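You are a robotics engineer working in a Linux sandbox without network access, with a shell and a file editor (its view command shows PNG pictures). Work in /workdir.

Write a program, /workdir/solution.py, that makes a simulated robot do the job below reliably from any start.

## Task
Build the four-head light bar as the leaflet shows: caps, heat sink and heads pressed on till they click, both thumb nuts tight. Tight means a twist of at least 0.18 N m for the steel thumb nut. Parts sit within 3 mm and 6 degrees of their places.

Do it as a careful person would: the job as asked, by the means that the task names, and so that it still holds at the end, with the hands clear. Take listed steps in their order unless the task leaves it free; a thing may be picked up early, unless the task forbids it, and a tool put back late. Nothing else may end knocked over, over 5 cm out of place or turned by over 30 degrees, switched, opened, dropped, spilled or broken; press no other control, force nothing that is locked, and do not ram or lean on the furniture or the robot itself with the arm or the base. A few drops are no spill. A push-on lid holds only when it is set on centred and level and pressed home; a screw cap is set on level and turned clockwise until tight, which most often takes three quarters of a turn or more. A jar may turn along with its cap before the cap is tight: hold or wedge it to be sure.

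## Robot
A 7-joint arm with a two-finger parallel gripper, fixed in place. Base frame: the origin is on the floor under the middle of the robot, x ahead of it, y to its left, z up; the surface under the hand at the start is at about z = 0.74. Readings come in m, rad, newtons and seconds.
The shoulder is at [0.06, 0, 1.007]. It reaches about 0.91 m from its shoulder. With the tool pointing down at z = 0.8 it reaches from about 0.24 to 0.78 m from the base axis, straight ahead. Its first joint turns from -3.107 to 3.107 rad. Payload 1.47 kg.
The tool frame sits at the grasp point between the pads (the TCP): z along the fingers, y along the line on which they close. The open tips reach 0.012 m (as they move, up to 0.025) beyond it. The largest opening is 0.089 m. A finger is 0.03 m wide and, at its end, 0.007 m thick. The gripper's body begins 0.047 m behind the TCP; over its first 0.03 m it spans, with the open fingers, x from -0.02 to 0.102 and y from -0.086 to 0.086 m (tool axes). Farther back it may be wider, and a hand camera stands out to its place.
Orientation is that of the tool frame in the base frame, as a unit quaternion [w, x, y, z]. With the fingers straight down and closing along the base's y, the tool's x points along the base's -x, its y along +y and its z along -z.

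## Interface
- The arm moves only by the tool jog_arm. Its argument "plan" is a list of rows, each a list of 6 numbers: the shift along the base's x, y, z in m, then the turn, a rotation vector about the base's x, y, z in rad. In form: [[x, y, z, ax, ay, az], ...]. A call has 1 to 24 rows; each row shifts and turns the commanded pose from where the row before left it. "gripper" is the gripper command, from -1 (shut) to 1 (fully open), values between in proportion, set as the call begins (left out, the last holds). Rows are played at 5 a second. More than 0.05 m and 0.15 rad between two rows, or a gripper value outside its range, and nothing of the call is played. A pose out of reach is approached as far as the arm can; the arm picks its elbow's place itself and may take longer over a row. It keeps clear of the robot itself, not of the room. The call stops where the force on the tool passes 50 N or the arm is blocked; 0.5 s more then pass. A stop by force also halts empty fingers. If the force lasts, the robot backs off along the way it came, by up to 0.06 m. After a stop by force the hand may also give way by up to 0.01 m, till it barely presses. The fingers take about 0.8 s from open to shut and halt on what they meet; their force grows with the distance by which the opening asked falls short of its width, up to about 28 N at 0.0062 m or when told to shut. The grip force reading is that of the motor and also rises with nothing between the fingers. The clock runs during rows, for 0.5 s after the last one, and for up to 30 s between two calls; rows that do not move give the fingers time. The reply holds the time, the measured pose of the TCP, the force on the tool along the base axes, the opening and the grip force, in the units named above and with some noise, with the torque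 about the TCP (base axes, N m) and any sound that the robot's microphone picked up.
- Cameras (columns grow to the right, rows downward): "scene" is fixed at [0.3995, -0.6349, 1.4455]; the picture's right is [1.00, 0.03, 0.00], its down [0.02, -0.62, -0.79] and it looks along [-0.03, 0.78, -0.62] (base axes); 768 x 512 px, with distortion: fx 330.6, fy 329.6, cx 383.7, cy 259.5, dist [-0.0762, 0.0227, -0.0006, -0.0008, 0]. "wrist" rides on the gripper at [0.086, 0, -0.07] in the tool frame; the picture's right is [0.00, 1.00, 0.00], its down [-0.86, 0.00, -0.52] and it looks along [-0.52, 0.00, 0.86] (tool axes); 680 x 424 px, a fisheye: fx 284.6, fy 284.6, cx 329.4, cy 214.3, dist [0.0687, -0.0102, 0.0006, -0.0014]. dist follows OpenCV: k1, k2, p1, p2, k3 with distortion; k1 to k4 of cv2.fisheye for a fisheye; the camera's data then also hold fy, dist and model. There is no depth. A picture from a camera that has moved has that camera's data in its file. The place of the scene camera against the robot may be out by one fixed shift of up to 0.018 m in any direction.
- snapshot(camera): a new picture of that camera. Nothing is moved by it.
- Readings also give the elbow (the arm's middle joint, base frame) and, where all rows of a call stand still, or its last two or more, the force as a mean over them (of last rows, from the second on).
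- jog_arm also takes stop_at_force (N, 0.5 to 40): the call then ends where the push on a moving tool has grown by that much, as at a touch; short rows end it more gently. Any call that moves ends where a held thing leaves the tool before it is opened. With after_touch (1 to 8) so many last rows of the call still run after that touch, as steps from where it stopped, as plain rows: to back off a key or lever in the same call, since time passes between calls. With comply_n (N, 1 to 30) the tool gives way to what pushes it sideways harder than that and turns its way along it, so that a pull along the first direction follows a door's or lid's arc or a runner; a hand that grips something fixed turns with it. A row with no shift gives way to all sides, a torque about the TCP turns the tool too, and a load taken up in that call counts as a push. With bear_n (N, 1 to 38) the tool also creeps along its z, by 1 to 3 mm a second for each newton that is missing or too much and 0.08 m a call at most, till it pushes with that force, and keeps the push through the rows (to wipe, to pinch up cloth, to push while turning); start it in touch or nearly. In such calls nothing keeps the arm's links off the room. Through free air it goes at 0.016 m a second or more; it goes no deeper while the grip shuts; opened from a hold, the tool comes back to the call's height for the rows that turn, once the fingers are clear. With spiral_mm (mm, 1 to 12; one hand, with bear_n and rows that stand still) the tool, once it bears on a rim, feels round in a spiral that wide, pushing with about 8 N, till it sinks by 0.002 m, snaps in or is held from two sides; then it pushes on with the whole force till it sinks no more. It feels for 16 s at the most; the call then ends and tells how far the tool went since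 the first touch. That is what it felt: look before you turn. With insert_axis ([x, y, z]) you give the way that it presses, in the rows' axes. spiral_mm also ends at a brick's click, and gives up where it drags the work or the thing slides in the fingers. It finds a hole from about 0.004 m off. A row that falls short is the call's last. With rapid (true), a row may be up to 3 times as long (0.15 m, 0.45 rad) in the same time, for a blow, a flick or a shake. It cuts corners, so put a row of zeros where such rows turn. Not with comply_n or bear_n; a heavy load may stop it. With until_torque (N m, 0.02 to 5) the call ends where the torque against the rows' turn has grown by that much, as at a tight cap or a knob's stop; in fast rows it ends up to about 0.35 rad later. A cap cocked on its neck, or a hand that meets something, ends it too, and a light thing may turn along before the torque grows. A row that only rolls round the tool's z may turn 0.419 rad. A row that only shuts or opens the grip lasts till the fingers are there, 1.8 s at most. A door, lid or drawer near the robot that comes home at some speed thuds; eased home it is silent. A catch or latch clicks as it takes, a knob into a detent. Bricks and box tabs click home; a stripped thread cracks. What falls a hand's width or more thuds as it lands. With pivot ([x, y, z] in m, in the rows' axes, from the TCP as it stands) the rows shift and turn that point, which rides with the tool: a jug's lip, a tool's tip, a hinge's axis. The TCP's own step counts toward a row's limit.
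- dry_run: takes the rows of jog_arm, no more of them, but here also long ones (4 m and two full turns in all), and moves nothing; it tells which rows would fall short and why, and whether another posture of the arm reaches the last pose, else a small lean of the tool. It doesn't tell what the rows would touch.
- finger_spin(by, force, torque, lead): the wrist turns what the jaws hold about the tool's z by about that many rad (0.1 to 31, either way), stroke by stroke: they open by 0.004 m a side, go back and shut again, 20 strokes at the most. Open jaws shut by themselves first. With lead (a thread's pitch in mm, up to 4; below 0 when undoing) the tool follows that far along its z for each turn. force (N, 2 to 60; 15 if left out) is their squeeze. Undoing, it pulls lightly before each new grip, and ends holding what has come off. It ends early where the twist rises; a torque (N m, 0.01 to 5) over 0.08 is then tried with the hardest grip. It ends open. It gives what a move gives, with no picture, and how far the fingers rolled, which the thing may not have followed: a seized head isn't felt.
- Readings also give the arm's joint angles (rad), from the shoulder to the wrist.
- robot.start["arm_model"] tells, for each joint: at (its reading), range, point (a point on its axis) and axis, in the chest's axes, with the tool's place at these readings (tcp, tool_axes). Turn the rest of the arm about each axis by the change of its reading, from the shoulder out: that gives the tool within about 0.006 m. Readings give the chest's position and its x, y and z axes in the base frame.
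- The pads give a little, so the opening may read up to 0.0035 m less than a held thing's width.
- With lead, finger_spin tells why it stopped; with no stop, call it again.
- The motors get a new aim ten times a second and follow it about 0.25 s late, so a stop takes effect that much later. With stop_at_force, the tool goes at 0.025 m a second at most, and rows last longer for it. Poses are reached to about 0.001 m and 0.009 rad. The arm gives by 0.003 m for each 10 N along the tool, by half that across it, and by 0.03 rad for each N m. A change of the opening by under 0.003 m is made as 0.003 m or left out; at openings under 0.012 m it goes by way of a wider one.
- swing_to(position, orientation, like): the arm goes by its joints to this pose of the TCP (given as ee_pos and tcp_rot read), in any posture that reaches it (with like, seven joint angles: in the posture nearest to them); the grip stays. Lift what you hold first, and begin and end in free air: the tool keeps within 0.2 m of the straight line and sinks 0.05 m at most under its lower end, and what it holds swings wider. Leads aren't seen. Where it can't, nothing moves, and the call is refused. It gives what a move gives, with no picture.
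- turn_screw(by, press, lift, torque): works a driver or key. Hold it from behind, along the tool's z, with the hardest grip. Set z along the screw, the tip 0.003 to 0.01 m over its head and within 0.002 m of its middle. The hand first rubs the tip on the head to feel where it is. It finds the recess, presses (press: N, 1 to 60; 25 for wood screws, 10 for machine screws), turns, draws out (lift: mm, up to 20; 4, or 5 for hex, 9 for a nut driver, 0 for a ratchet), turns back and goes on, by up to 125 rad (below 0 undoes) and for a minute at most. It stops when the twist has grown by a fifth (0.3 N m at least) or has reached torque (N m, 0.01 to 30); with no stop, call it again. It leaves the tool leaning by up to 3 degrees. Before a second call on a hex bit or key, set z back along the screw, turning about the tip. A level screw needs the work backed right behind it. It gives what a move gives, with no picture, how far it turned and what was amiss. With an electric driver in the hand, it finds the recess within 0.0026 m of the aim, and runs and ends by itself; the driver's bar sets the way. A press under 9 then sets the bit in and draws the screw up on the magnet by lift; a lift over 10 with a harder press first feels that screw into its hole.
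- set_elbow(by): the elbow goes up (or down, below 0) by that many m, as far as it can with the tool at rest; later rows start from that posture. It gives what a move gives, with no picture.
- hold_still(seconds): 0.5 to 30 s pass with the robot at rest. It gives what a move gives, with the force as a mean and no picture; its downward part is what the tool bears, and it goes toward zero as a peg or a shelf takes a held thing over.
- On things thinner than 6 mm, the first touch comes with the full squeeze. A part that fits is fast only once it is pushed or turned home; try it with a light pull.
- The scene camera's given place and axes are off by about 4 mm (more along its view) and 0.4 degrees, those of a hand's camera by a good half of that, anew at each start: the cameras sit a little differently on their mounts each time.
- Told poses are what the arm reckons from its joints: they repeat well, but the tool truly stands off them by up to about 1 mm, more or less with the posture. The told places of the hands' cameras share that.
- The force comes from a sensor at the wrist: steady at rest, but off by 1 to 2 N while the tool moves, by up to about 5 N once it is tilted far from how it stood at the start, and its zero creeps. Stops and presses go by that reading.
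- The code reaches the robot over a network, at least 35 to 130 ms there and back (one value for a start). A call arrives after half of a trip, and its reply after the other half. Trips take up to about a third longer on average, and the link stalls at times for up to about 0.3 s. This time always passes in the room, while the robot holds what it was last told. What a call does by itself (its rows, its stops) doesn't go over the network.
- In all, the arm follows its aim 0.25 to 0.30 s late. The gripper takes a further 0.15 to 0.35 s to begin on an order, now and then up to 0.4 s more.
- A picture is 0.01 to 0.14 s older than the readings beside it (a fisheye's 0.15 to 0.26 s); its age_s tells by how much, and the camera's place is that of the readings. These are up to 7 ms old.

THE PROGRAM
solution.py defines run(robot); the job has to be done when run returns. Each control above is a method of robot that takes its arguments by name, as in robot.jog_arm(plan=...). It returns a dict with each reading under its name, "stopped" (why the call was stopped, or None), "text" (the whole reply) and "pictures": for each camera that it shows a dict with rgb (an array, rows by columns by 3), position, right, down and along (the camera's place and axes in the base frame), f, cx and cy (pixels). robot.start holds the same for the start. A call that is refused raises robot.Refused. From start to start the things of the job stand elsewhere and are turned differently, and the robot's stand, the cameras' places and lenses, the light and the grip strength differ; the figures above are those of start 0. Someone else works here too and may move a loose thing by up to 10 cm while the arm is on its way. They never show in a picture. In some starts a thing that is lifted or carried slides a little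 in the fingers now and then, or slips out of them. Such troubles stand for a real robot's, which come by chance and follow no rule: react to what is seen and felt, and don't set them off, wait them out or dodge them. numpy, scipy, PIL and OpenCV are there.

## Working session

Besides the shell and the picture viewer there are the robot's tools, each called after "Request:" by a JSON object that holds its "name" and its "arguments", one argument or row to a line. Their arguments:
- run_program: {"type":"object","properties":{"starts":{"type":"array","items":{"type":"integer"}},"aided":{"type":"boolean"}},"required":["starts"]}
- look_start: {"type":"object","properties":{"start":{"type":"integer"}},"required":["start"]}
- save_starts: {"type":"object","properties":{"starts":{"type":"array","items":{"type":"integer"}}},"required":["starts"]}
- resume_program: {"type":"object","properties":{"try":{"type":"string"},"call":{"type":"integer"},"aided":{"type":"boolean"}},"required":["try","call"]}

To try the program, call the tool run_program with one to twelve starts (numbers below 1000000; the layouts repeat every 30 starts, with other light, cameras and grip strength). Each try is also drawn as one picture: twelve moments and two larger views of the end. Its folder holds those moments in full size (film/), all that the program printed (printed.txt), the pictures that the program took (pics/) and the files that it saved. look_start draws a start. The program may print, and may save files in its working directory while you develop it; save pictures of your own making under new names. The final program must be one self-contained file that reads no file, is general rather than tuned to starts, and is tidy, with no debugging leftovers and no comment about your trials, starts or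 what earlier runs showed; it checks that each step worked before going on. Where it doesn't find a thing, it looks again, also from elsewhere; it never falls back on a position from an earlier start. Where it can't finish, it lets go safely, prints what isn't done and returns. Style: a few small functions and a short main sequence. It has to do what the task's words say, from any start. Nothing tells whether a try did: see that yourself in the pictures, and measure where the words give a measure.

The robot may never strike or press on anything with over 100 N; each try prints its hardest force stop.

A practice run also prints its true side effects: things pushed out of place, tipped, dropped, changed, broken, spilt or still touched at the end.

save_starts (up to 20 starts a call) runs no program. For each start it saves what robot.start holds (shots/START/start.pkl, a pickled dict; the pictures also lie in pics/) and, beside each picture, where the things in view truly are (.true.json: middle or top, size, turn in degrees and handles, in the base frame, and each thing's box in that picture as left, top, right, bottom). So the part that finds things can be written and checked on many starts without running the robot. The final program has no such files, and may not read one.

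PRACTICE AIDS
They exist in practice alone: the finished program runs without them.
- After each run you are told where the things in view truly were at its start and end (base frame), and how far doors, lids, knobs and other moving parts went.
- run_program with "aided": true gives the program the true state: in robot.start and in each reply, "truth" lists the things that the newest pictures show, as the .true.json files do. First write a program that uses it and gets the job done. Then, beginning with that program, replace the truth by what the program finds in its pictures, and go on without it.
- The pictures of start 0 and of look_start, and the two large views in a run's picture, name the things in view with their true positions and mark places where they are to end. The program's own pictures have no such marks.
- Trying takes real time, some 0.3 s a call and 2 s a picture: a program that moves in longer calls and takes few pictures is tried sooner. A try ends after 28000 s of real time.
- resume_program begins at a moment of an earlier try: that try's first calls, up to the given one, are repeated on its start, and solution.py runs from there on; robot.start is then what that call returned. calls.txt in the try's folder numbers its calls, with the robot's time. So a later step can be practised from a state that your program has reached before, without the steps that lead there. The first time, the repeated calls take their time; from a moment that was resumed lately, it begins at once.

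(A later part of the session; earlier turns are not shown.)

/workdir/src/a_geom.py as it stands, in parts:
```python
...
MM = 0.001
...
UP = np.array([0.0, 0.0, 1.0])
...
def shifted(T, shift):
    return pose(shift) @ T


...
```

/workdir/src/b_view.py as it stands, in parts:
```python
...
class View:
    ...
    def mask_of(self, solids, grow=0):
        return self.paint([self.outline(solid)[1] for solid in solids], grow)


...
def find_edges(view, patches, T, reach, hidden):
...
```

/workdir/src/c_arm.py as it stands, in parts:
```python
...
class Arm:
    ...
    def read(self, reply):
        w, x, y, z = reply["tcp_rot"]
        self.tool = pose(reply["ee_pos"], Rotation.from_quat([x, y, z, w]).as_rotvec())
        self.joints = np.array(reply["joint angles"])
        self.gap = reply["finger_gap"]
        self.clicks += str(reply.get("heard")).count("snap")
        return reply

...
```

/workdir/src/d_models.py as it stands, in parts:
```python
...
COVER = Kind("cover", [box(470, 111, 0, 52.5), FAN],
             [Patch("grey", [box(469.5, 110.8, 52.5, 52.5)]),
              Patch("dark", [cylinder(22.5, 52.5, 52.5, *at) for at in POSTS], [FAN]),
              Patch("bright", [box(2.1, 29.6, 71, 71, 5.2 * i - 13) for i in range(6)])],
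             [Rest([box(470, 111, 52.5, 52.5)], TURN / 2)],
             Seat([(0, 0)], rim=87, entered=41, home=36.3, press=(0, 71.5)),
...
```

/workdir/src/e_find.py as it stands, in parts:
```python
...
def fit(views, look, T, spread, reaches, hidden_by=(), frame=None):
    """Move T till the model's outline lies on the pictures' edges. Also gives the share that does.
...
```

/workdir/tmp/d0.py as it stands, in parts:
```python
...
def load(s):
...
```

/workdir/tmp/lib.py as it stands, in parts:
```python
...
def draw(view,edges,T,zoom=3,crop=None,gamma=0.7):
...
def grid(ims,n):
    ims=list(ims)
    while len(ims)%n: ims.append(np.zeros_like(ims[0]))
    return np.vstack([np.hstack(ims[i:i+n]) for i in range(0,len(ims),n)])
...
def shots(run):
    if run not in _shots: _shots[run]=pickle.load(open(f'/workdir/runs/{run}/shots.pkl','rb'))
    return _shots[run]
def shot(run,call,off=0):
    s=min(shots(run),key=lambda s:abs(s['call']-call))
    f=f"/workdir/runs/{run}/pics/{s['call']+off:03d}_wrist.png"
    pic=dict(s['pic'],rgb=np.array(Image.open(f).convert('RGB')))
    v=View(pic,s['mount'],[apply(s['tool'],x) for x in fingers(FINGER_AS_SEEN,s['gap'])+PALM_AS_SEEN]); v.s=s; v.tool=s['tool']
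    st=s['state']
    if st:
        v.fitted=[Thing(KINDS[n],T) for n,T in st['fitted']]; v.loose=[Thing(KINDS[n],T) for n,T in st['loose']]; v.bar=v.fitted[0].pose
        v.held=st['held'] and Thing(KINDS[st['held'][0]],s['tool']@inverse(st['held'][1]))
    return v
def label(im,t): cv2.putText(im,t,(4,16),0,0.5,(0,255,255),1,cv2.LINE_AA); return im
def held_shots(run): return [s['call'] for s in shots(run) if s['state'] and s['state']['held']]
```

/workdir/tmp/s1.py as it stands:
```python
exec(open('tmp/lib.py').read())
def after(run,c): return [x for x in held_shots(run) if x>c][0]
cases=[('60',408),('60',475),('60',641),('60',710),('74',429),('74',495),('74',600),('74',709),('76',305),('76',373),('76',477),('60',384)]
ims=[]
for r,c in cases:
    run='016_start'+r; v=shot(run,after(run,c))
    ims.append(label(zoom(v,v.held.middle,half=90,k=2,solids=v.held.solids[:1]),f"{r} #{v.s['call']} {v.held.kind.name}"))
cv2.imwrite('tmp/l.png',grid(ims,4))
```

View /workdir/tmp/l.png

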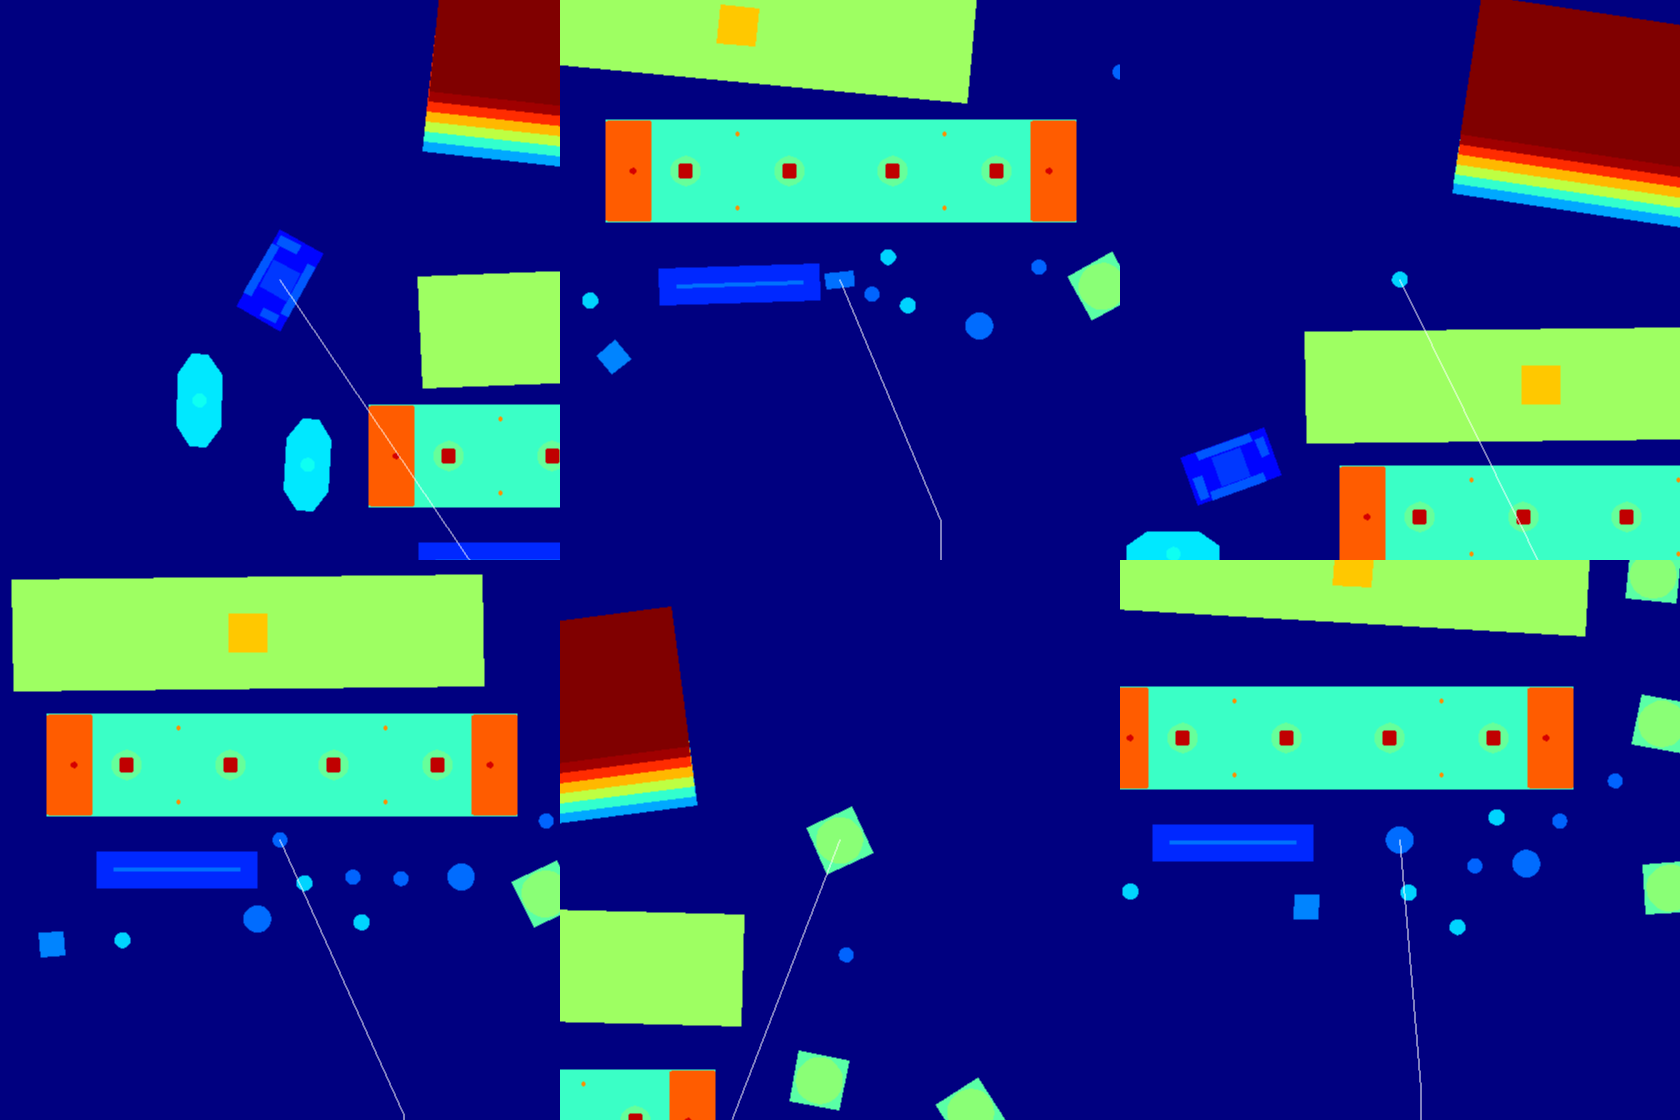

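```bash
cd /workdir; ls runs/016_start60/pics/*.png | wc -l; ls runs/016_start60/pics | grep png | tr '\n' ' '; python -c "
import pickle
print([s['call'] for s in pickle.load(open('runs/016_start60/shots.pkl','rb'))])"; sed -n '1,12p;486,492p' runs/016_start60/calls.txt; du -sh runs/016_start60
```

```text
133
000_scene.png 000_wrist.png 004_wrist.png 008_wrist.png 011_wrist.png 015_wrist.png 019_wrist.png 022_wrist.png 026_wrist.png 029_wrist.png 033_wrist.png 036_wrist.png 040_wrist.png 043_wrist.png 047_wrist.png 051_wrist.png 057_wrist.png 064_wrist.png 081_wrist.png 087_wrist.png 094_wrist.png 108_wrist.png 114_wrist.png 121_wrist.png 134_wrist.png 140_wrist.png 151_wrist.png 157_wrist.png 164_wrist.png 176_wrist.png 182_wrist.png 193_wrist.png 199_wrist.png 205_wrist.png 218_wrist.png 224_wrist.png 235_wrist.png 240_wrist.png 247_wrist.png 259_wrist.png 265_wrist.png 271_wrist.png 284_wrist.png 290_wrist.png 296_wrist.png 312_wrist.png 318_wrist.png 324_wrist.png 339_wrist.png 344_wrist.png 355_wrist.png 360_wrist.png 366_wrist.png 382_wrist.png 387_wrist.png 398_wrist.png 401_wrist.png 404_wrist.png 407_wrist.png 410_wrist.png 414_wrist.png 417_wrist.png 420_wrist.png 423_wrist.png 426_wrist.png 429_wrist.png 433_wrist.png 438_wrist.png 444_wrist.png 459_wrist.png 464_wrist.png 470_wrist.png 497_wrist.png 500_wrist.png 503_wrist.png 506_wrist.png 509_wrist.png 512_wrist.png 515_wrist.png 518_wrist.png 521_wrist.png 524_wrist.png 528_wrist.png 533_wrist.png 539_wrist.png 553_wrist.png 558_wrist.png 563_wrist.png 566_wrist.png 569_wrist.png 572_wrist.png 575_wrist.png 578_wrist.png 581_wrist.png 584_wrist.png 587_wrist.png 590_wrist.png 594_wrist.png 599_wrist.png 605_wrist.png 618_wrist.png 624_wrist.png 630_wrist.png 649_wrist.png 654_wrist.png 661_wrist.png 678_wrist.png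 683_wrist.png 689_wrist.png 703_wrist.png 708_wrist.png 715_wrist.png 742_wrist.png 745_wrist.png 748_wrist.png 751_wrist.png 754_wrist.png 757_wrist.png 760_wrist.png 764_wrist.png 767_wrist.png 770_wrist.png 773_wrist.png 778_wrist.png 784_wrist.png 799_wrist.png 805_wrist.png 811_wrist.png 826_wrist.png 831_wrist.png 841_wrist.png 846_wrist.png 853_wrist.png [3, 6, 9, 12, 15, 18, 21, 24, 27, 30, 33, 36, 39, 42, 47, 53, 66, 71, 77, 89, 94, 100, 111, 116, 126, 131, 137, 148, 153, 163, 168, 174, 186, 191, 201, 206, 212, 224, 229, 235, 247, 252, 258, 273, 278, 284, 298, 303, 313, 318, 324, 339, 344, 354, 357, 360, 363, 366, 369, 372, 375, 378, 381, 384, 387, 392, 398, 412, 417, 423, 448, 451, 454, 457, 460, 463, 466, 469, 472, 475, 478, 483, 489, 502, 507, 512, 515, 518, 521, 524, 527, 530, 533, 536, 539, 542, 547, 553, 566, 571, 577, 594, 599, 605, 620, 625, 631, 645, 650, 656, 683, 686, 689, 692, 695, 698, 701, 704, 707, 710, 713, 718, 724, 739, 744, 750, 765, 770, 780, 785, 791]
1 6.7 s swing_to
2 7.5 s jog_arm
3 7.6 s snapshot
4 11.8 s swing_to
5 12.6 s jog_arm
6 12.7 s snapshot
7 15.3 s swing_to
8 16.3 s jog_arm
9 16.4 s snapshot
10 19.1 s swing_to
11 20.7 s jog_arm
12 20.8 s snapshot
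486 866.8 s swing_to
487 870.7 s jog_arm
488 871.6 s jog_arm
489 871.7 s snapshot
490 872.8 s jog_arm
491 874.4 s jog_arm
492 884.3 s jog_arm
56M	runs/016_start60
```

```bash
cd /workdir; python - <<'EOF'
p='tmp/lib.py'; s=open(p).read()
s=s.replace('''    f=f"/workdir/runs/{run}/pics/{s['call']+off:03d}_wrist.png"\n''','''    fs=sorted(glob.glob(f"/workdir/runs/{run}/pics/*_wrist.png"),key=lambda f:int(os.path.basename(f).split('_')[0])); f=fs[len(fs)-len(shots(run))+[x['call'] for x in shots(run)].index(s['call'])]\n''')
open(p,'w').write(s)
EOF
python tmp/s1.py
```

```text
(no output)
```

View /workdir/tmp/l.png

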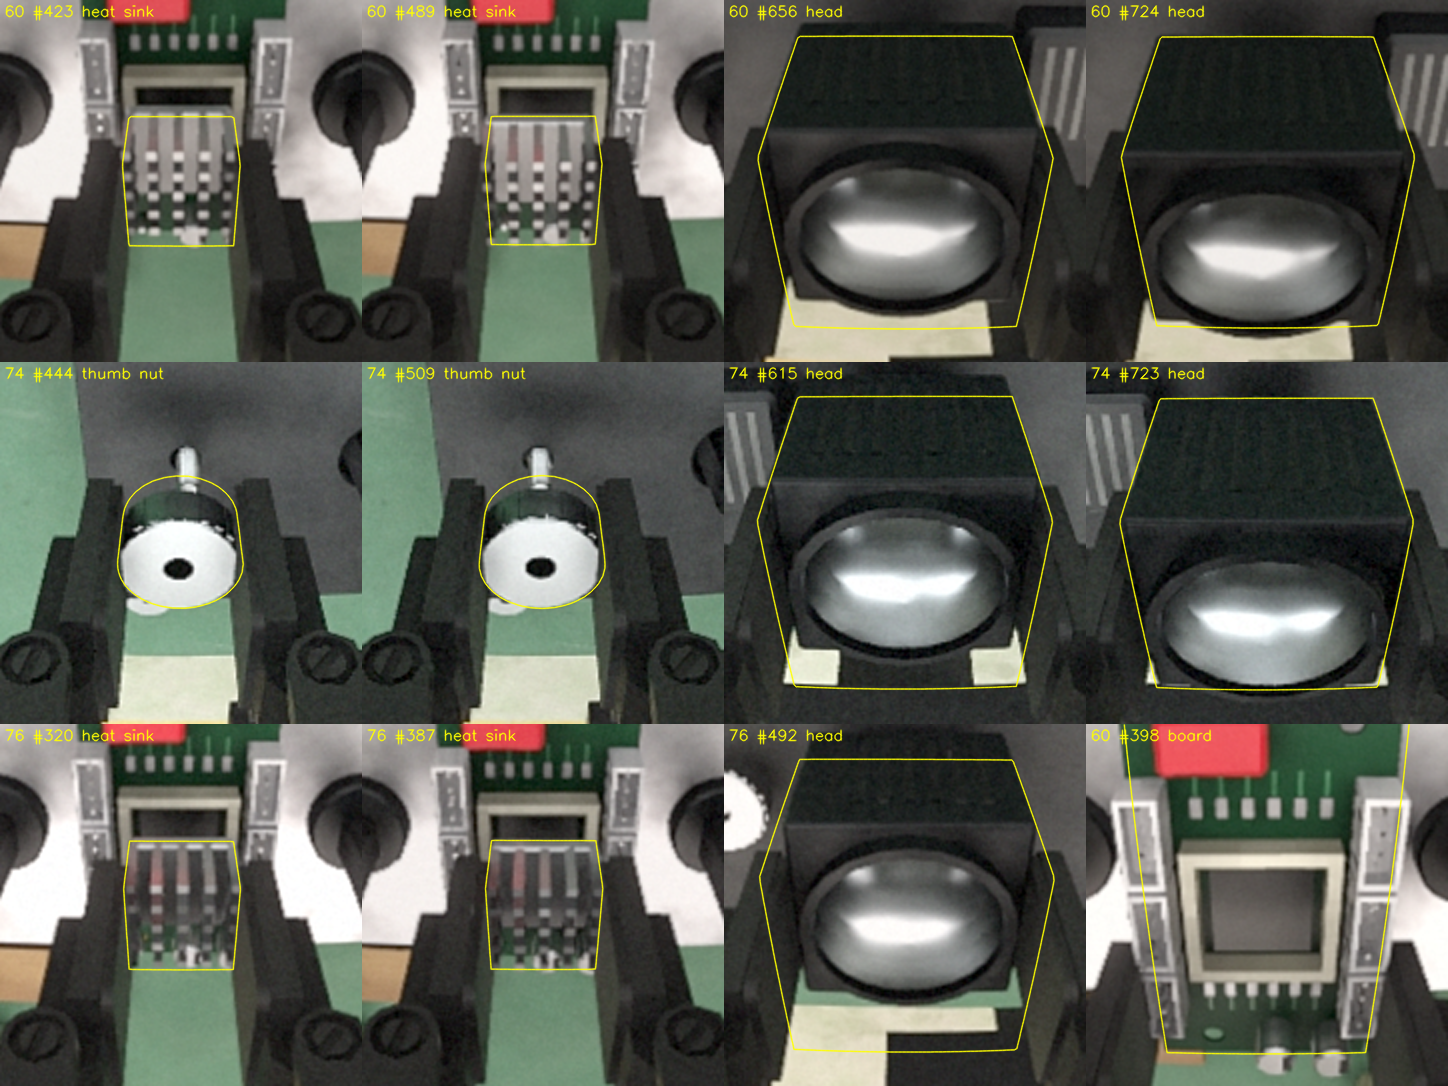

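```bash
cd /workdir; grep -h -B1 "parked at" runs/016_start{60,74,76,88,67}/log.txt | grep "parked at" | cut -c1-100; grep -A22 "^#477 .*take head" runs/016_start76/log.txt | cut -c1-200;  sed -n "490,516p" runs/016_start76/calls.log | sed -E 's/ J\[[^]]*\]//' | cut -c1-250
```

```text
#121 217s/411 parked at [-255.51, -109.1, -0.32, 0.25, 0.01]
#158 284s/522 parked at [-355.41, -109.76, -0.1, 2.46, 0.0]
#196 348s/637 parked at [-330.22, -85.2, 2.2, 1.61, 0.0]
#308 548s/1046 parked at [445.19, 64.73, -0.59, -0.47, 0.0]
#349 622s/1177 parked at [-329.75, -84.94, 0.16, -2.81, 0.01]
#443 803s/1657 parked at [470.33, 40.29, 2.3, 1.06, 0.0]
#678 1510s/3539 parked at [544.77, -9.96, 6.01, 0.91, 0.01]
#775 1685s/3876 parked at [345.6, -9.69, -0.1, 1.21, 0.0]
#190 312s/603 parked at [-455.47, -59.77, 0.29, 2.45, 0.01]
#227 380s/733 parked at [-480.76, -84.34, 0.1, 0.94, 0.0]
#336 560s/1066 parked at [-304.89, -35.22, -0.4, 0.17, 0.0]
#463 774s/1506 parked at [445.66, -111.05, 3.1, -0.56, 0.0]
#637 1391s/3104 parked at [494.9, -59.25, 8.3, 0.75, 0.01]
#746 1576s/3435 parked at [345.13, 115.06, 0.41, -0.47, 0.0]
#341 569s/1156 parked at [-279.77, -109.79, 2.25, 0.81, 0.0]
#188 325s/573 parked at [-380.23, -85.35, -0.29, 2.23, 0.0]
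#225 389s/669 parked at [-430.09, -84.75, 0.1, 2.29, 0.0]
#359 610s/1082 parked at [-405.2, -59.53, 0.3, 0.67, 0.0]
#398 677s/1171 parked at [-278.79, -109.61, 0.0, 0.54, 0.0]
#168 296s/556 parked at [-279.52, -110.18, -0.13, 3.1, 0.0]
#231 402s/714 parked at [-429.9, 40.1, -0.01, 2.18, 0.0]
#343 584s/1034 parked at [-304.78, 115.13, -0.31, 0.39, 0.0]
#601 1335s/2666 parked at [420.56, -84.12, 0.3, 0.7, 0.0]
#642 1413s/2832 parked at [369.63, -9.48, 0.3, 0.85, 0.0]
#477 1108s/2440 take head [367.2, 166.01, -0.0, 1.08, 0.0] w 50 play 7 lean 0 skew 0 cost 0.00081
#481 1113s/2452 hover [-0.35, -0.28, 0.0] 0.00799 0.929
#486 1121s/2463 close [-1.02, 0.44, 0.01] -0.0039 0.625
#487 1123s/2465 gripped 50 [1.15, -0.47, -0.18]
#492 1129s/2483 in hand [2.4, 0.0, -0.49] 0.0401 0.175
#492 1129s/2483 bar [2.25, 1.12, 0.0] -3.48 0.71
#495 1132s/2498 aimed [-1.35, 0.27, 111.51, 1.57, 0.01]
#496 1134s/2505   > jog_arm stopped in row 3: touch {'heard': 'snap'}
#496 1134s/2505 sunk [-1.05, 0.04, 107.5, 1.57, 0.0]
#497 1151s/2597 spiral [-1.2, 0.2, 107.29, 1.6, 0.01]
#501 1154s/2613 aimed [-1.15, 0.23, 107.5, 1.59, 0.0]
#502 1155s/2620 sunk [-1.24, 0.23, 107.5, 1.59, 0.0]
#503 1172s/2727 spiral [-0.76, 0.59, 107.46, 1.57, 0.04]
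#507 1176s/2745 aimed [-1.09, 0.12, 107.8, 1.56, 0.0]
#508 1177s/2751 sunk [-1.09, 0.12, 107.8, 1.56, 0.0]
#509 1194s/2848 spiral [-1.23, -0.24, 107.51, 1.58, 0.05]
#510 1195s/2852 TROUBLE the head doesn't go into its place
#510 1195s/2852 park [170.0, 215.0, 0.0, 1.38, 0.0]
#511 1196s/2858   > jog_arm  {'heard': 'pop'}
#515 1208s/2875 END
#490 1128.6 jog_arm 3 [0.0002, -0.0011, -0.0156, 0.002, -0.004, 0.0028] {'stop_at_force': 5} -> [0.484, 0.2053, 0.9033] F[1.8, -0.2, 0.1] M[0.0, -0.15, -0.01] g0.05  {}
#491 1129.4 jog_arm 1 [0.0, 0.0, 0.0, 0.0, 0.0, 0.0] {} -> [0.484, 0.2053, 0.9033] F[2.4, -0.6, 0.3] M[0.0, -0.17, -0.01] g0.05  {}
#492 1129.4 snapshot 0 [0] {} -> None FNone MNone gNone JNone  {'taken': ''}
#493 1130.7 jog_arm 2 [0.0007, -0.0011, -0.0106, -0.002, 0.012, -0.0087] {} -> [0.485, 0.2052, 0.8977] F[-1.4, -1.1, 10.0] M[-0.08, 0.0, -0.01] g0.05  {}
#494 1131.5 jog_arm 1 [-0.0002, -0.0006, -0.003, 0.0, -0.0024, -0.0004] {} -> [0.4849, 0.2051, 0.897] F[-1.7, -1.0, 12.7] M[0.03, 0.02, 0.0] g0.05  {}
#495 1132.3 jog_arm 1 [-0.0001, -0.0005, -0.0026, -0.0012, -0.0024, -0.0004] {} -> [0.4852, 0.2054, 0.8962] F[-4.2, -1.1, 16.7] M[-0.05, 0.11, 0.0] g0.05  {}
#496 1133.5 jog_arm 12 [0.0, 0.0, -0.0223, 0.0, 0.0, 0.0] {'stop_at_force': 5} -> [0.4847, 0.2051, 0.8922] F[2.2, 1.5, 0.4] M[0.06, -0.17, -0.03] g0.05 stopped in row 3: touch {'heard': 'snap'}
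#497 1150.7 jog_arm 3 [0.0, 0.0, 0.0, 0.0, 0.0, 0.0] {'bear_n': 6, 'spiral_mm': 4} -> [0.4844, 0.2059, 0.892] F[0.0, -2.1, 10.4] M[0.01, -0.05, -0.01] g0.05  {'the tool went since the first touch': [-0.0004, 0.0009, 0.0]}
#498 1151.5 jog_arm 1 [0.0, 0.0, 0.003, 0.0, 0.0, 0.0] {} -> [0.4846, 0.206, 0.8921] F[0.6, -1.7, 5.8] M[0.07, -0.14, 0.01] g0.05  {}
#499 1152.4 jog_arm 1 [0.0001, -0.0018, 0.0006, 0.0119, 0.0061, -0.0137] {} -> [0.4846, 0.205, 0.8922] F[3.1, 0.6, 2.5] M[0.08, -0.26, 0.04] g0.05  {}
#500 1153.2 jog_arm 1 [0.0, -0.0005, 0.0003, -0.0036, 0.0036, 0.0014] {} -> [0.4848, 0.2053, 0.8922] F[3.7, 2.4, 2.0] M[0.22, -0.31, -0.02] g0.05  {}
#501 1154.0 jog_arm 1 [-0.0001, -0.0006, 0.0003, -0.0012, 0.0012, 0.0014] {} -> [0.4848, 0.2053, 0.8922] F[4.4, 3.4, 1.6] M[0.21, -0.31, -0.03] g0.05  {}
#502 1155.3 jog_arm 10 [0.0, 0.0, -0.0183, 0.0, 0.0, 0.0] {'stop_at_force': 5} -> [0.4848, 0.2053, 0.8922] F[2.2, 2.0, 0.3] M[0.01, -0.21, -0.03] g0.05 stopped in row 3: touch {}
#503 1172.5 jog_arm 3 [0.0, 0.0, 0.0, 0.0, 0.0, 0.0] {'bear_n': 6, 'spiral_mm': 4} -> [0.4866, 0.2041, 0.8921] F[2.9, 2.0, 2.0] M[0.08, -0.22, -0.03] g0.05  {'the tool went since the first touch': [0.0019, -0.0008, 0.0002]}
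#504 1173.3 jog_arm 1 [0.0, 0.0, 0.003, 0.0, 0.0, 0.0] {} -> [0.4865, 0.204, 0.8921] F[5.3, 3.0, -3.4] M[0.19, -0.41, 0.0] g0.05  {}
#505 1174.1 jog_arm 1 [-0.0018, 0.0002, 0.0006, -0.0222, -0.0279, -0.0157] {} -> [0.4847, 0.205, 0.8925] F[6.7, 4.6, -3.1] M[0.31, -0.42, -0.03] g0.05  {}
#506 1175.0 jog_arm 1 [-0.0, -0.0005, 0.0001, -0.0036, 0.0012, 0.0014] {} -> [0.4847, 0.205, 0.8925] F[7.1, 4.7, -3.6] M[0.32, -0.41, -0.01] g0.05  {}
#507 1175.8 jog_arm 1 [-0.0, -0.0005, 0.0001, -0.0036, 0.0024, 0.0002] {} -> [0.4846, 0.2053, 0.8925] F[8.0, 6.6, -4.6] M[0.4, -0.49, -0.03] g0.05  {}
#508 1177.1 jog_arm 10 [0.0, 0.0, -0.0186, 0.0, 0.0, 0.0] {'stop_at_force': 5} -> [0.4846, 0.2053, 0.8925] F[0.1, 0.3, 0.4] M[0.11, -0.08, -0.01] g0.05 stopped in row 4: touch {}
#509 1194.3 jog_arm 3 [0.0, 0.0, 0.0, 0.0, 0.0, 0.0] {'bear_n': 6, 'spiral_mm': 4} -> [0.4828, 0.2068, 0.8922] F[9.5, -0.4, 2.8] M[0.01, -0.46, 0.0] g0.05  {'the tool went since the first touch': [-0.0018, 0.0017, -0.0002]}
#510 1195.1 jog_arm 1 [0.0, 0.0, 0.003, 0.0, 0.0, 0.0] {} -> [0.4821, 0.207, 0.8924] F[11.8, 1.1, -3.3] M[0.05, -0.64, -0.02] g0.05  {}
#511 1196.3 jog_arm 2 [0.0, 0.0, 0.0268, 0.0, 0.0, 0.0] {} -> [0.4771, 0.207, 0.9179] F[0.2, -0.1, -1.0] M[0.04, 0.02, -0.01] g0.05  {'heard': 'pop'}
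#512 1199.0 swing_to 0 [0] {} -> [0.7003, -0.1188, 0.9183] F[-0.2, 0.1, -0.7] M[0.01, -0.03, -0.01] g0.05  {}
#513 1204.7 jog_arm 17 [0.0004, -0.0018, -0.1256, 0.0002, 0.002, -0.0037] {'stop_at_force': 5} -> [0.7008, -0.1205, 0.8008] F[-0.3, -0.2, 0.4] M[0.05, -0.01, -0.02] g0.05 stopped in row 17: touch {}
#514 1207.1 jog_arm 5 [0.0, 0.0, 0.1168, 0.0, 0.0, 0.0] {} -> [0.7014, -0.1222, 0.9169] F[-0.2, 0.1, -1.0] M[0.02, -0.05, -0.02] g0.05  {}
#515 1208.1 jog_arm 2 [0.0, 0.0, 0.04, 0.0, 0.0, 0.0] {} -> [0.6998, -0.1221, 0.956] F[-0.6, -0.1, -1.8] M[0.04, -0.09, -0.01] g0.05  {}
```

View /workdir/runs/016_start81/film.png

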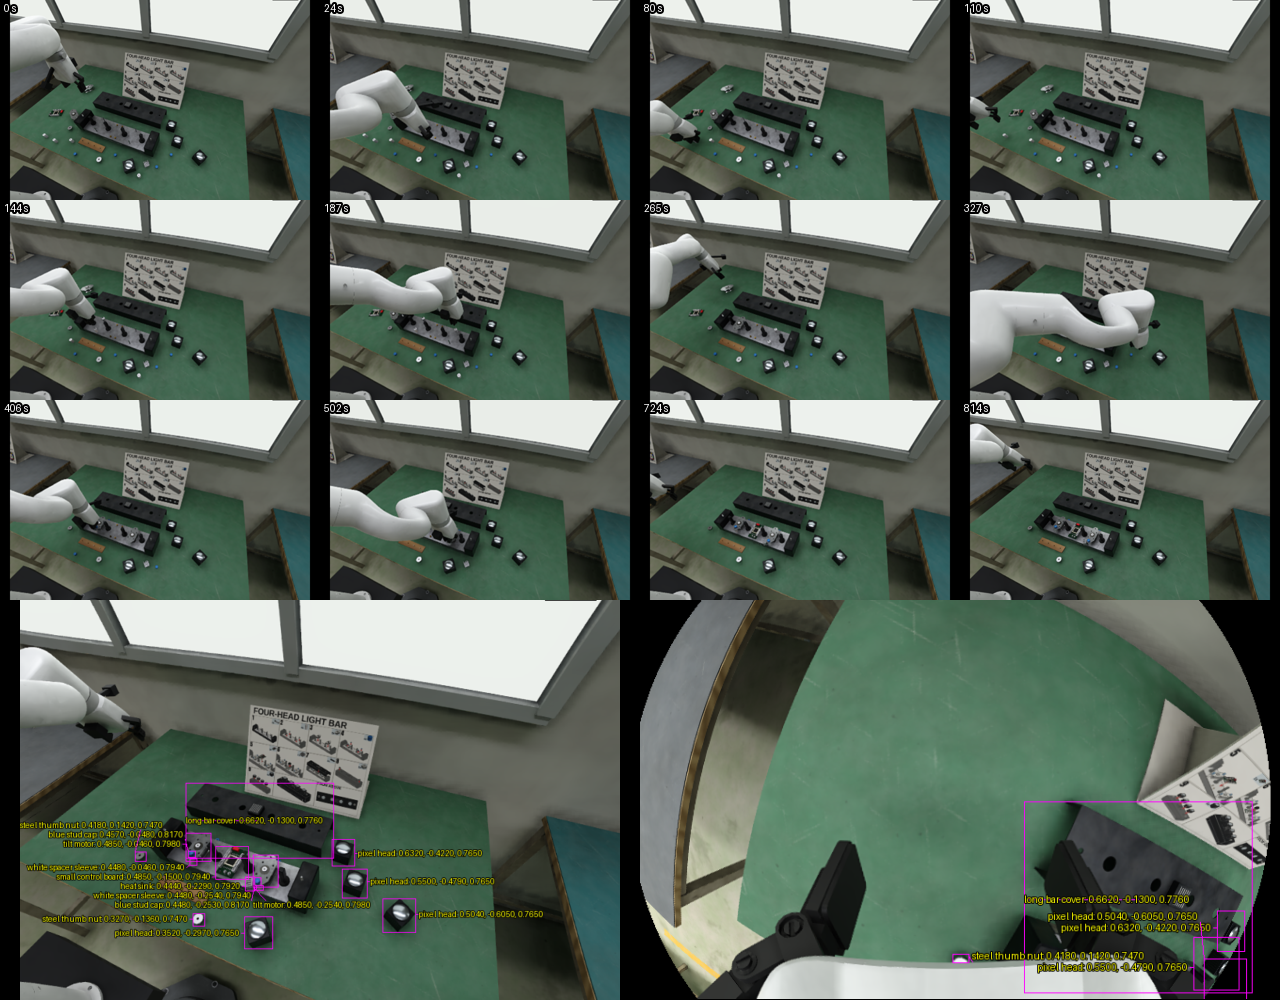

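```bash
cd /workdir; cat > tmp/s2.py <<'EOF'
exec(open('tmp/lib.py').read())
import collections
res=collections.defaultdict(list)
for r in (60,64,65,67,71,74,76,81,86,88,89):
    run=f'016_start{r}'
    for c in held_shots(run):
        v=shot(run,c); t=v.held
        out=[]
        for s in np.arange(0,19,3)*MM:
            T,share=fit([v],t.kind.look,shifted(t.pose,-s*UP),[0,0,0.002,0,0,0],(4,2,2))
            out.append((round(float(share),2),round((t.pose-T)[2,3]/MM,1)))
        best=max(out); others=[o for o in out if abs(o[1]-best[1])>1.5]
        res[t.kind.name].append(f"{r}#{c}:{best[1]}/{best[0]}"+(f"({max(others)[1]}/{max(others)[0]})" if others and max(others)[0]>0.7*best[0] else ''))
for k,v in res.items(): print(k,' '.join(v))
EOF
python tmp/s2.py
```

```text
sleeve 60#53:-0.2/0.2 60#77:-1.2/0.3 60#100:-0.8/0.27 60#137:-0.8/0.39 64#53:-1.7/0.43 64#77:0.5/0.47 64#103:-0.6/0.41 64#129:-0.8/0.65 65#53:-0.4/0.37 65#79:-0.7/0.58 65#144:0.6/0.41 65#188:0.4/0.43 67#59:-0.5/0.26 67#83:-0.5/0.62 67#147:-1.1/0.35 67#184:-0.4/0.48 71#53:-1.3/0.4 71#79:-1.2/0.62 71#103:-0.4/0.51 71#143:-1.7/0.61 74#53:-0.7/0.36 74#77:-1.0/0.69 74#101:-0.3/0.35 74#126:-0.6/0.69 76#53:-0.7/0.32 76#78:-0.2/0.54 76#104:-0.3/0.31 76#127:-1.1/0.66 81#53:-0.8/0.24 81#76:-0.3/0.35 81#100:-0.8/0.33 81#124:-1.6/0.38 86#53:-0.3/0.4 86#77:-0.5/0.52 86#144:-1.1/0.4 86#301:-0.5/0.58 88#53:-1.1/0.4 88#79:-0.6/0.5 88#105:-0.1/0.26 88#128:-0.9/0.61 89#53:-0.4/0.23 89#75:0.0/0.51 89#99:-0.6/0.41 89#121:-0.2/0.57
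motor 60#174:-1.0/0.39 60#212:0.1/0.47 67#208:-0.1/0.45 67#247:0.2/0.29 74#206:-0.5/0.52 74#243:-0.1/0.74 76#151:-0.0/0.58 76#174:-0.4/0.59 81#146:0.4/0.37 81#184:-1.0/0.33 88#204:-0.4/0.5 88#241:-0.8/0.4 89#145:-0.2/0.49 89#167:-0.1/0.37
cap 60#235:-0.7/0.47 60#258:-0.5/0.58 60#284:-0.3/0.55 60#324:-0.4/0.64 67#271:-0.0/0.62 67#296:-1.7/0.77 67#321:0.1/0.45 67#359:-1.2/0.79 74#266:-0.8/0.88 74#289:-0.1/0.71 74#313:0.1/0.82 74#352:-1.4/0.57 76#198:0.5/0.47 76#223:-0.5/0.53 76#247:-0.5/0.58 76#272:-1.4/0.56 81#208:-0.8/0.36 81#233:-2.4/0.57 81#258:-1.4/0.39 81#296:-0.8/0.73 88#265:-0.4/0.41 88#288:-2.5/0.58 88#314:-0.3/0.35 88#337:-0.9/0.48 89#191:-0.6/0.53 89#217:-1.0/0.73
board 60#398:4.3/0.28(0.8/0.2) 67#385:0.4/0.26(6.2/0.22) 74#375:-0.5/0.41 76#296:-1.0/0.26(5.5/0.21) 81#322:-0.4/0.3 88#375:-0.1/0.46
heat sink 60#423:3.4/0.56(9.7/0.45) 60#489:0.0/0.43 67#407:0.6/0.59(6.5/0.45) 74#397:-0.2/0.87 76#320:0.7/0.71(6.8/0.51) 76#387:-0.5/0.78(5.6/0.59) 88#414:-0.6/0.68
cover 60#553:-0.1/0.36 67#473:-0.3/0.32 74#420:-1.2/0.41 76#412:0.1/0.31 88#439:-1.1/0.38
thumb nut 60#577:-0.1/0.6 60#605:-0.3/0.57 67#497:-0.6/0.64 67#524:-0.2/0.73 74#444:-0.0/0.64 74#509:0.4/0.71 74#537:-1.1/0.73 76#437:-0.3/0.82 76#464:-0.0/0.75
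head 60#631:1.1/0.39 60#656:6.3/0.33 60#724:0.0/0.3 60#750:0.4/0.38 60#791:0.4/0.45 67#552:1.0/0.38 67#577:1.1/0.39 67#617:0.3/0.5 67#658:0.5/0.35 74#563:0.0/0.52 74#589:0.3/0.43 74#615:10.1/0.47 74#723:0.3/0.51 74#762:0.5/0.49 76#492:15.8/0.4
```

```bash
cd /workdir; cat > tmp/s3.py <<'EOF'
exec(open('tmp/lib.py').read())
def after(run,c): return [x for x in held_shots(run) if x>c][0]
ims=[]
for r,c in [('60',562),('60',590),('60',616),('74',548),('67',562),('67',459)]:
    run='016_start'+r; v=shot(run,after(run,c))
    cov=[t for t in v.fitted if t.kind is COVER] or [v.held]
    e=find_edges(v,COVER.look,cov[0].pose,3,~v.free|v.mask_of(v.held.solids if v.held.kind is not COVER else [],grow=3))
    ims.append(label(draw(v,e,cov[0].pose,zoom=1.2,gamma=0.6),f"{r} #{v.s['call']}"))
cv2.imwrite('tmp/l.png',grid(ims,2))
EOF
python tmp/s3.py
```

```text
(no output)
```

View /workdir/tmp/l.png

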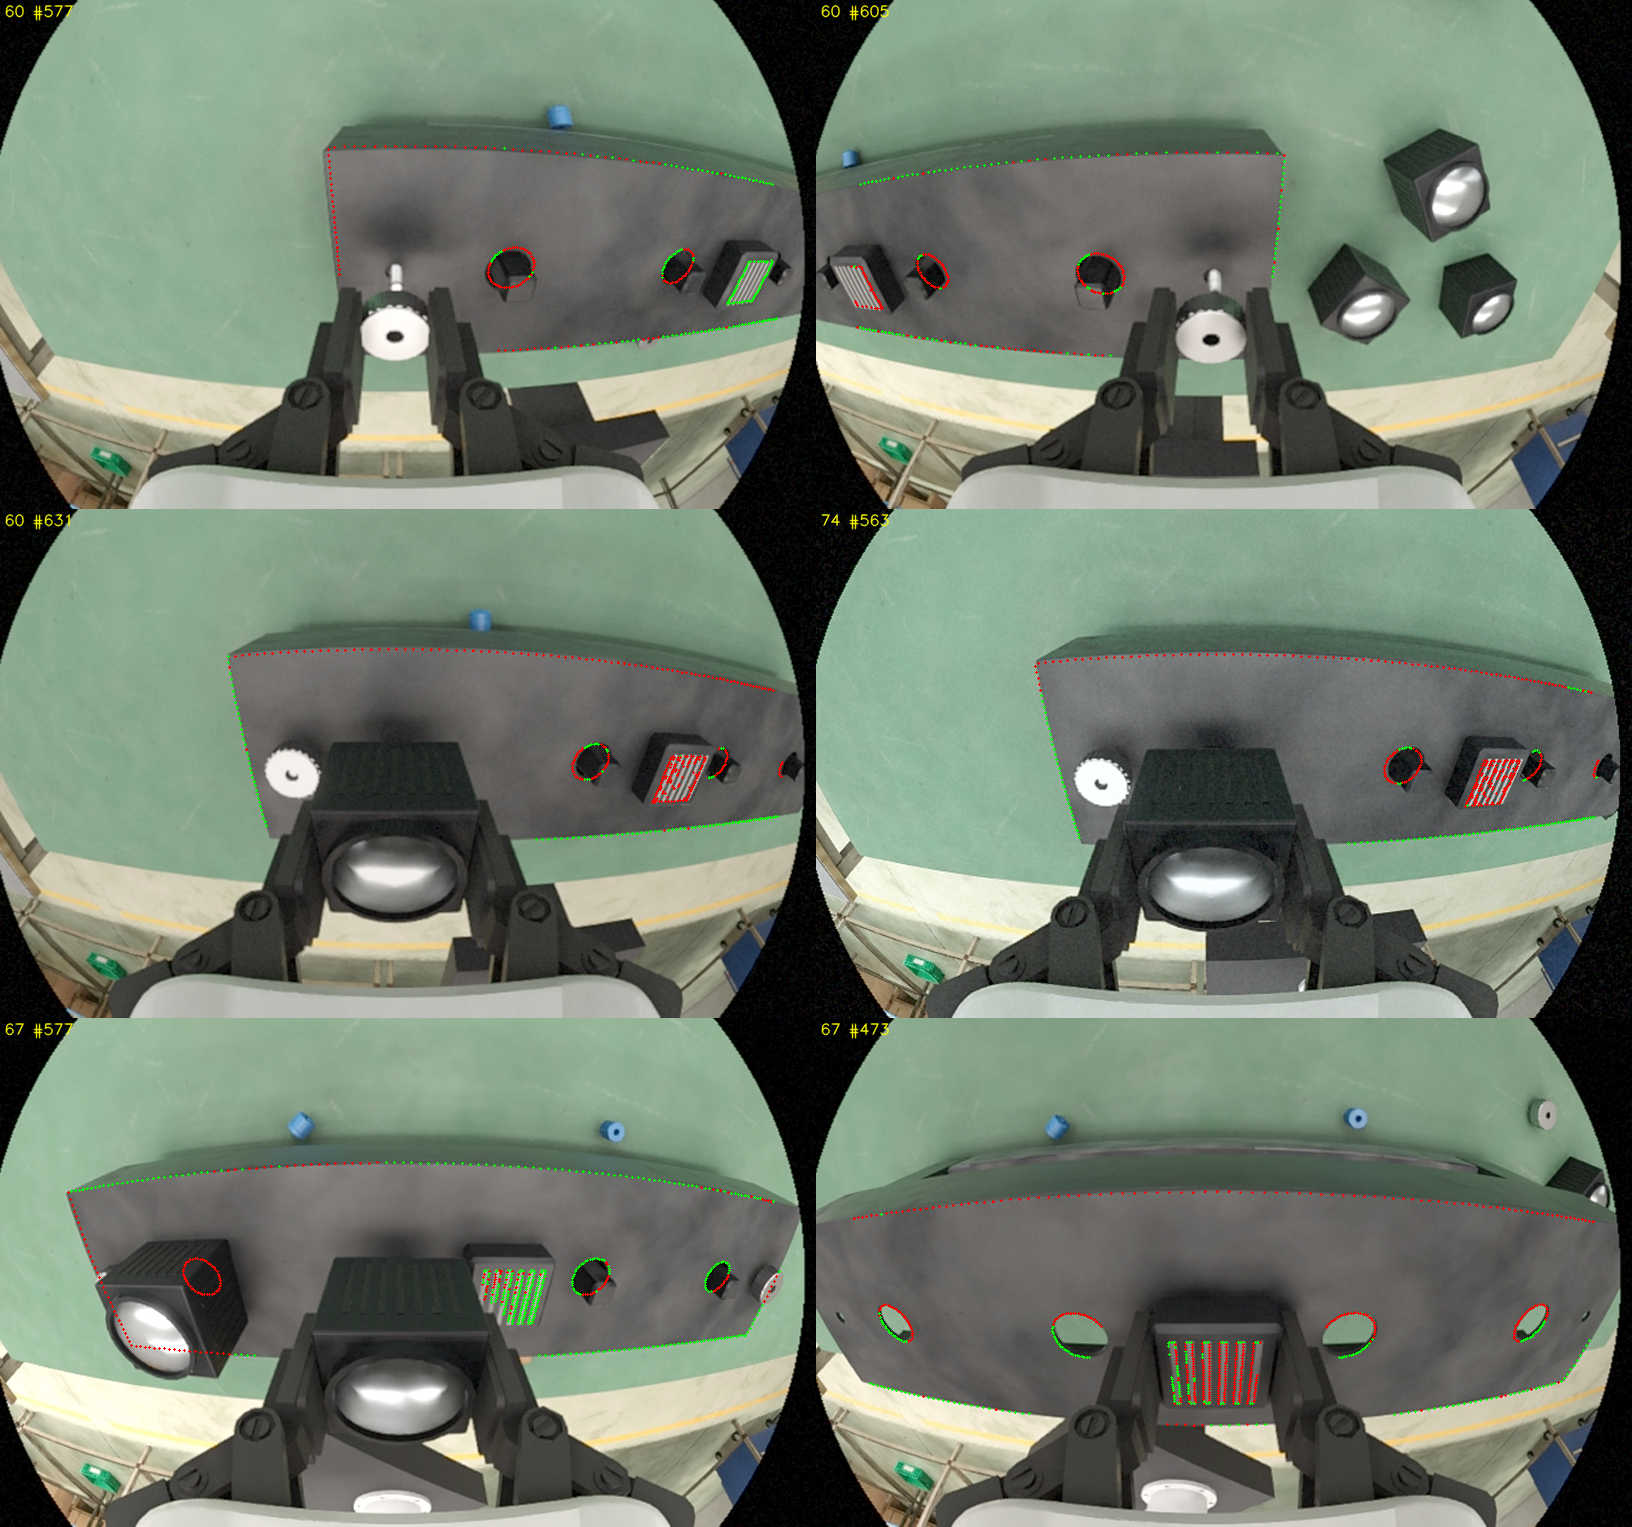

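```bash
cd /workdir; ls runs | tail -14; wc -l src/*; grep -n "def " src/g_work.py | head -40
```

```text
015_start58
015_start59
016_start60
016_start62
016_start64
016_start65
016_start67
016_start71
016_start74
016_start76
016_start81
016_start86
016_start88
016_start89
   92 src/a_geom.py
  164 src/b_view.py
  188 src/c_arm.py
  196 src/d_models.py
  209 src/e_find.py
  164 src/f_plan.py
  316 src/g_work.py
 1329 total
3:def above_all(bench, T):
8:def swing_room(bench, goal):
17:def lift_clear(bench):
24:def travel(bench, goal):
37:def descend(arm, goal):
43:def aim(arm, goal):
53:def locate_bar(arm, view):
70:def viewpoint(arm, spot):
77:def tour(bench):
89:def take_stock(bench, views):
97:def follow_bar(bench, view):
111:def check_grip(bench):
117:def take(bench, grasp):
146:def follow_held(bench, view):
156:def let_go(bench):
164:def put_down(bench):
179:def fetch(bench, kind):
198:def height_of(bench, T):
202:def insert(bench, place):
207:    def over(clearance, twist=0.0):
210:    def foot():
236:def tighten(bench):
246:def press_on(bench, thing, force):
257:def install(bench, kind, place):
273:def recover(bench):
280:def persist(bench, kind, place):
291:def steps_left(bench):
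296:def prepare(robot):
306:def run(robot):
```

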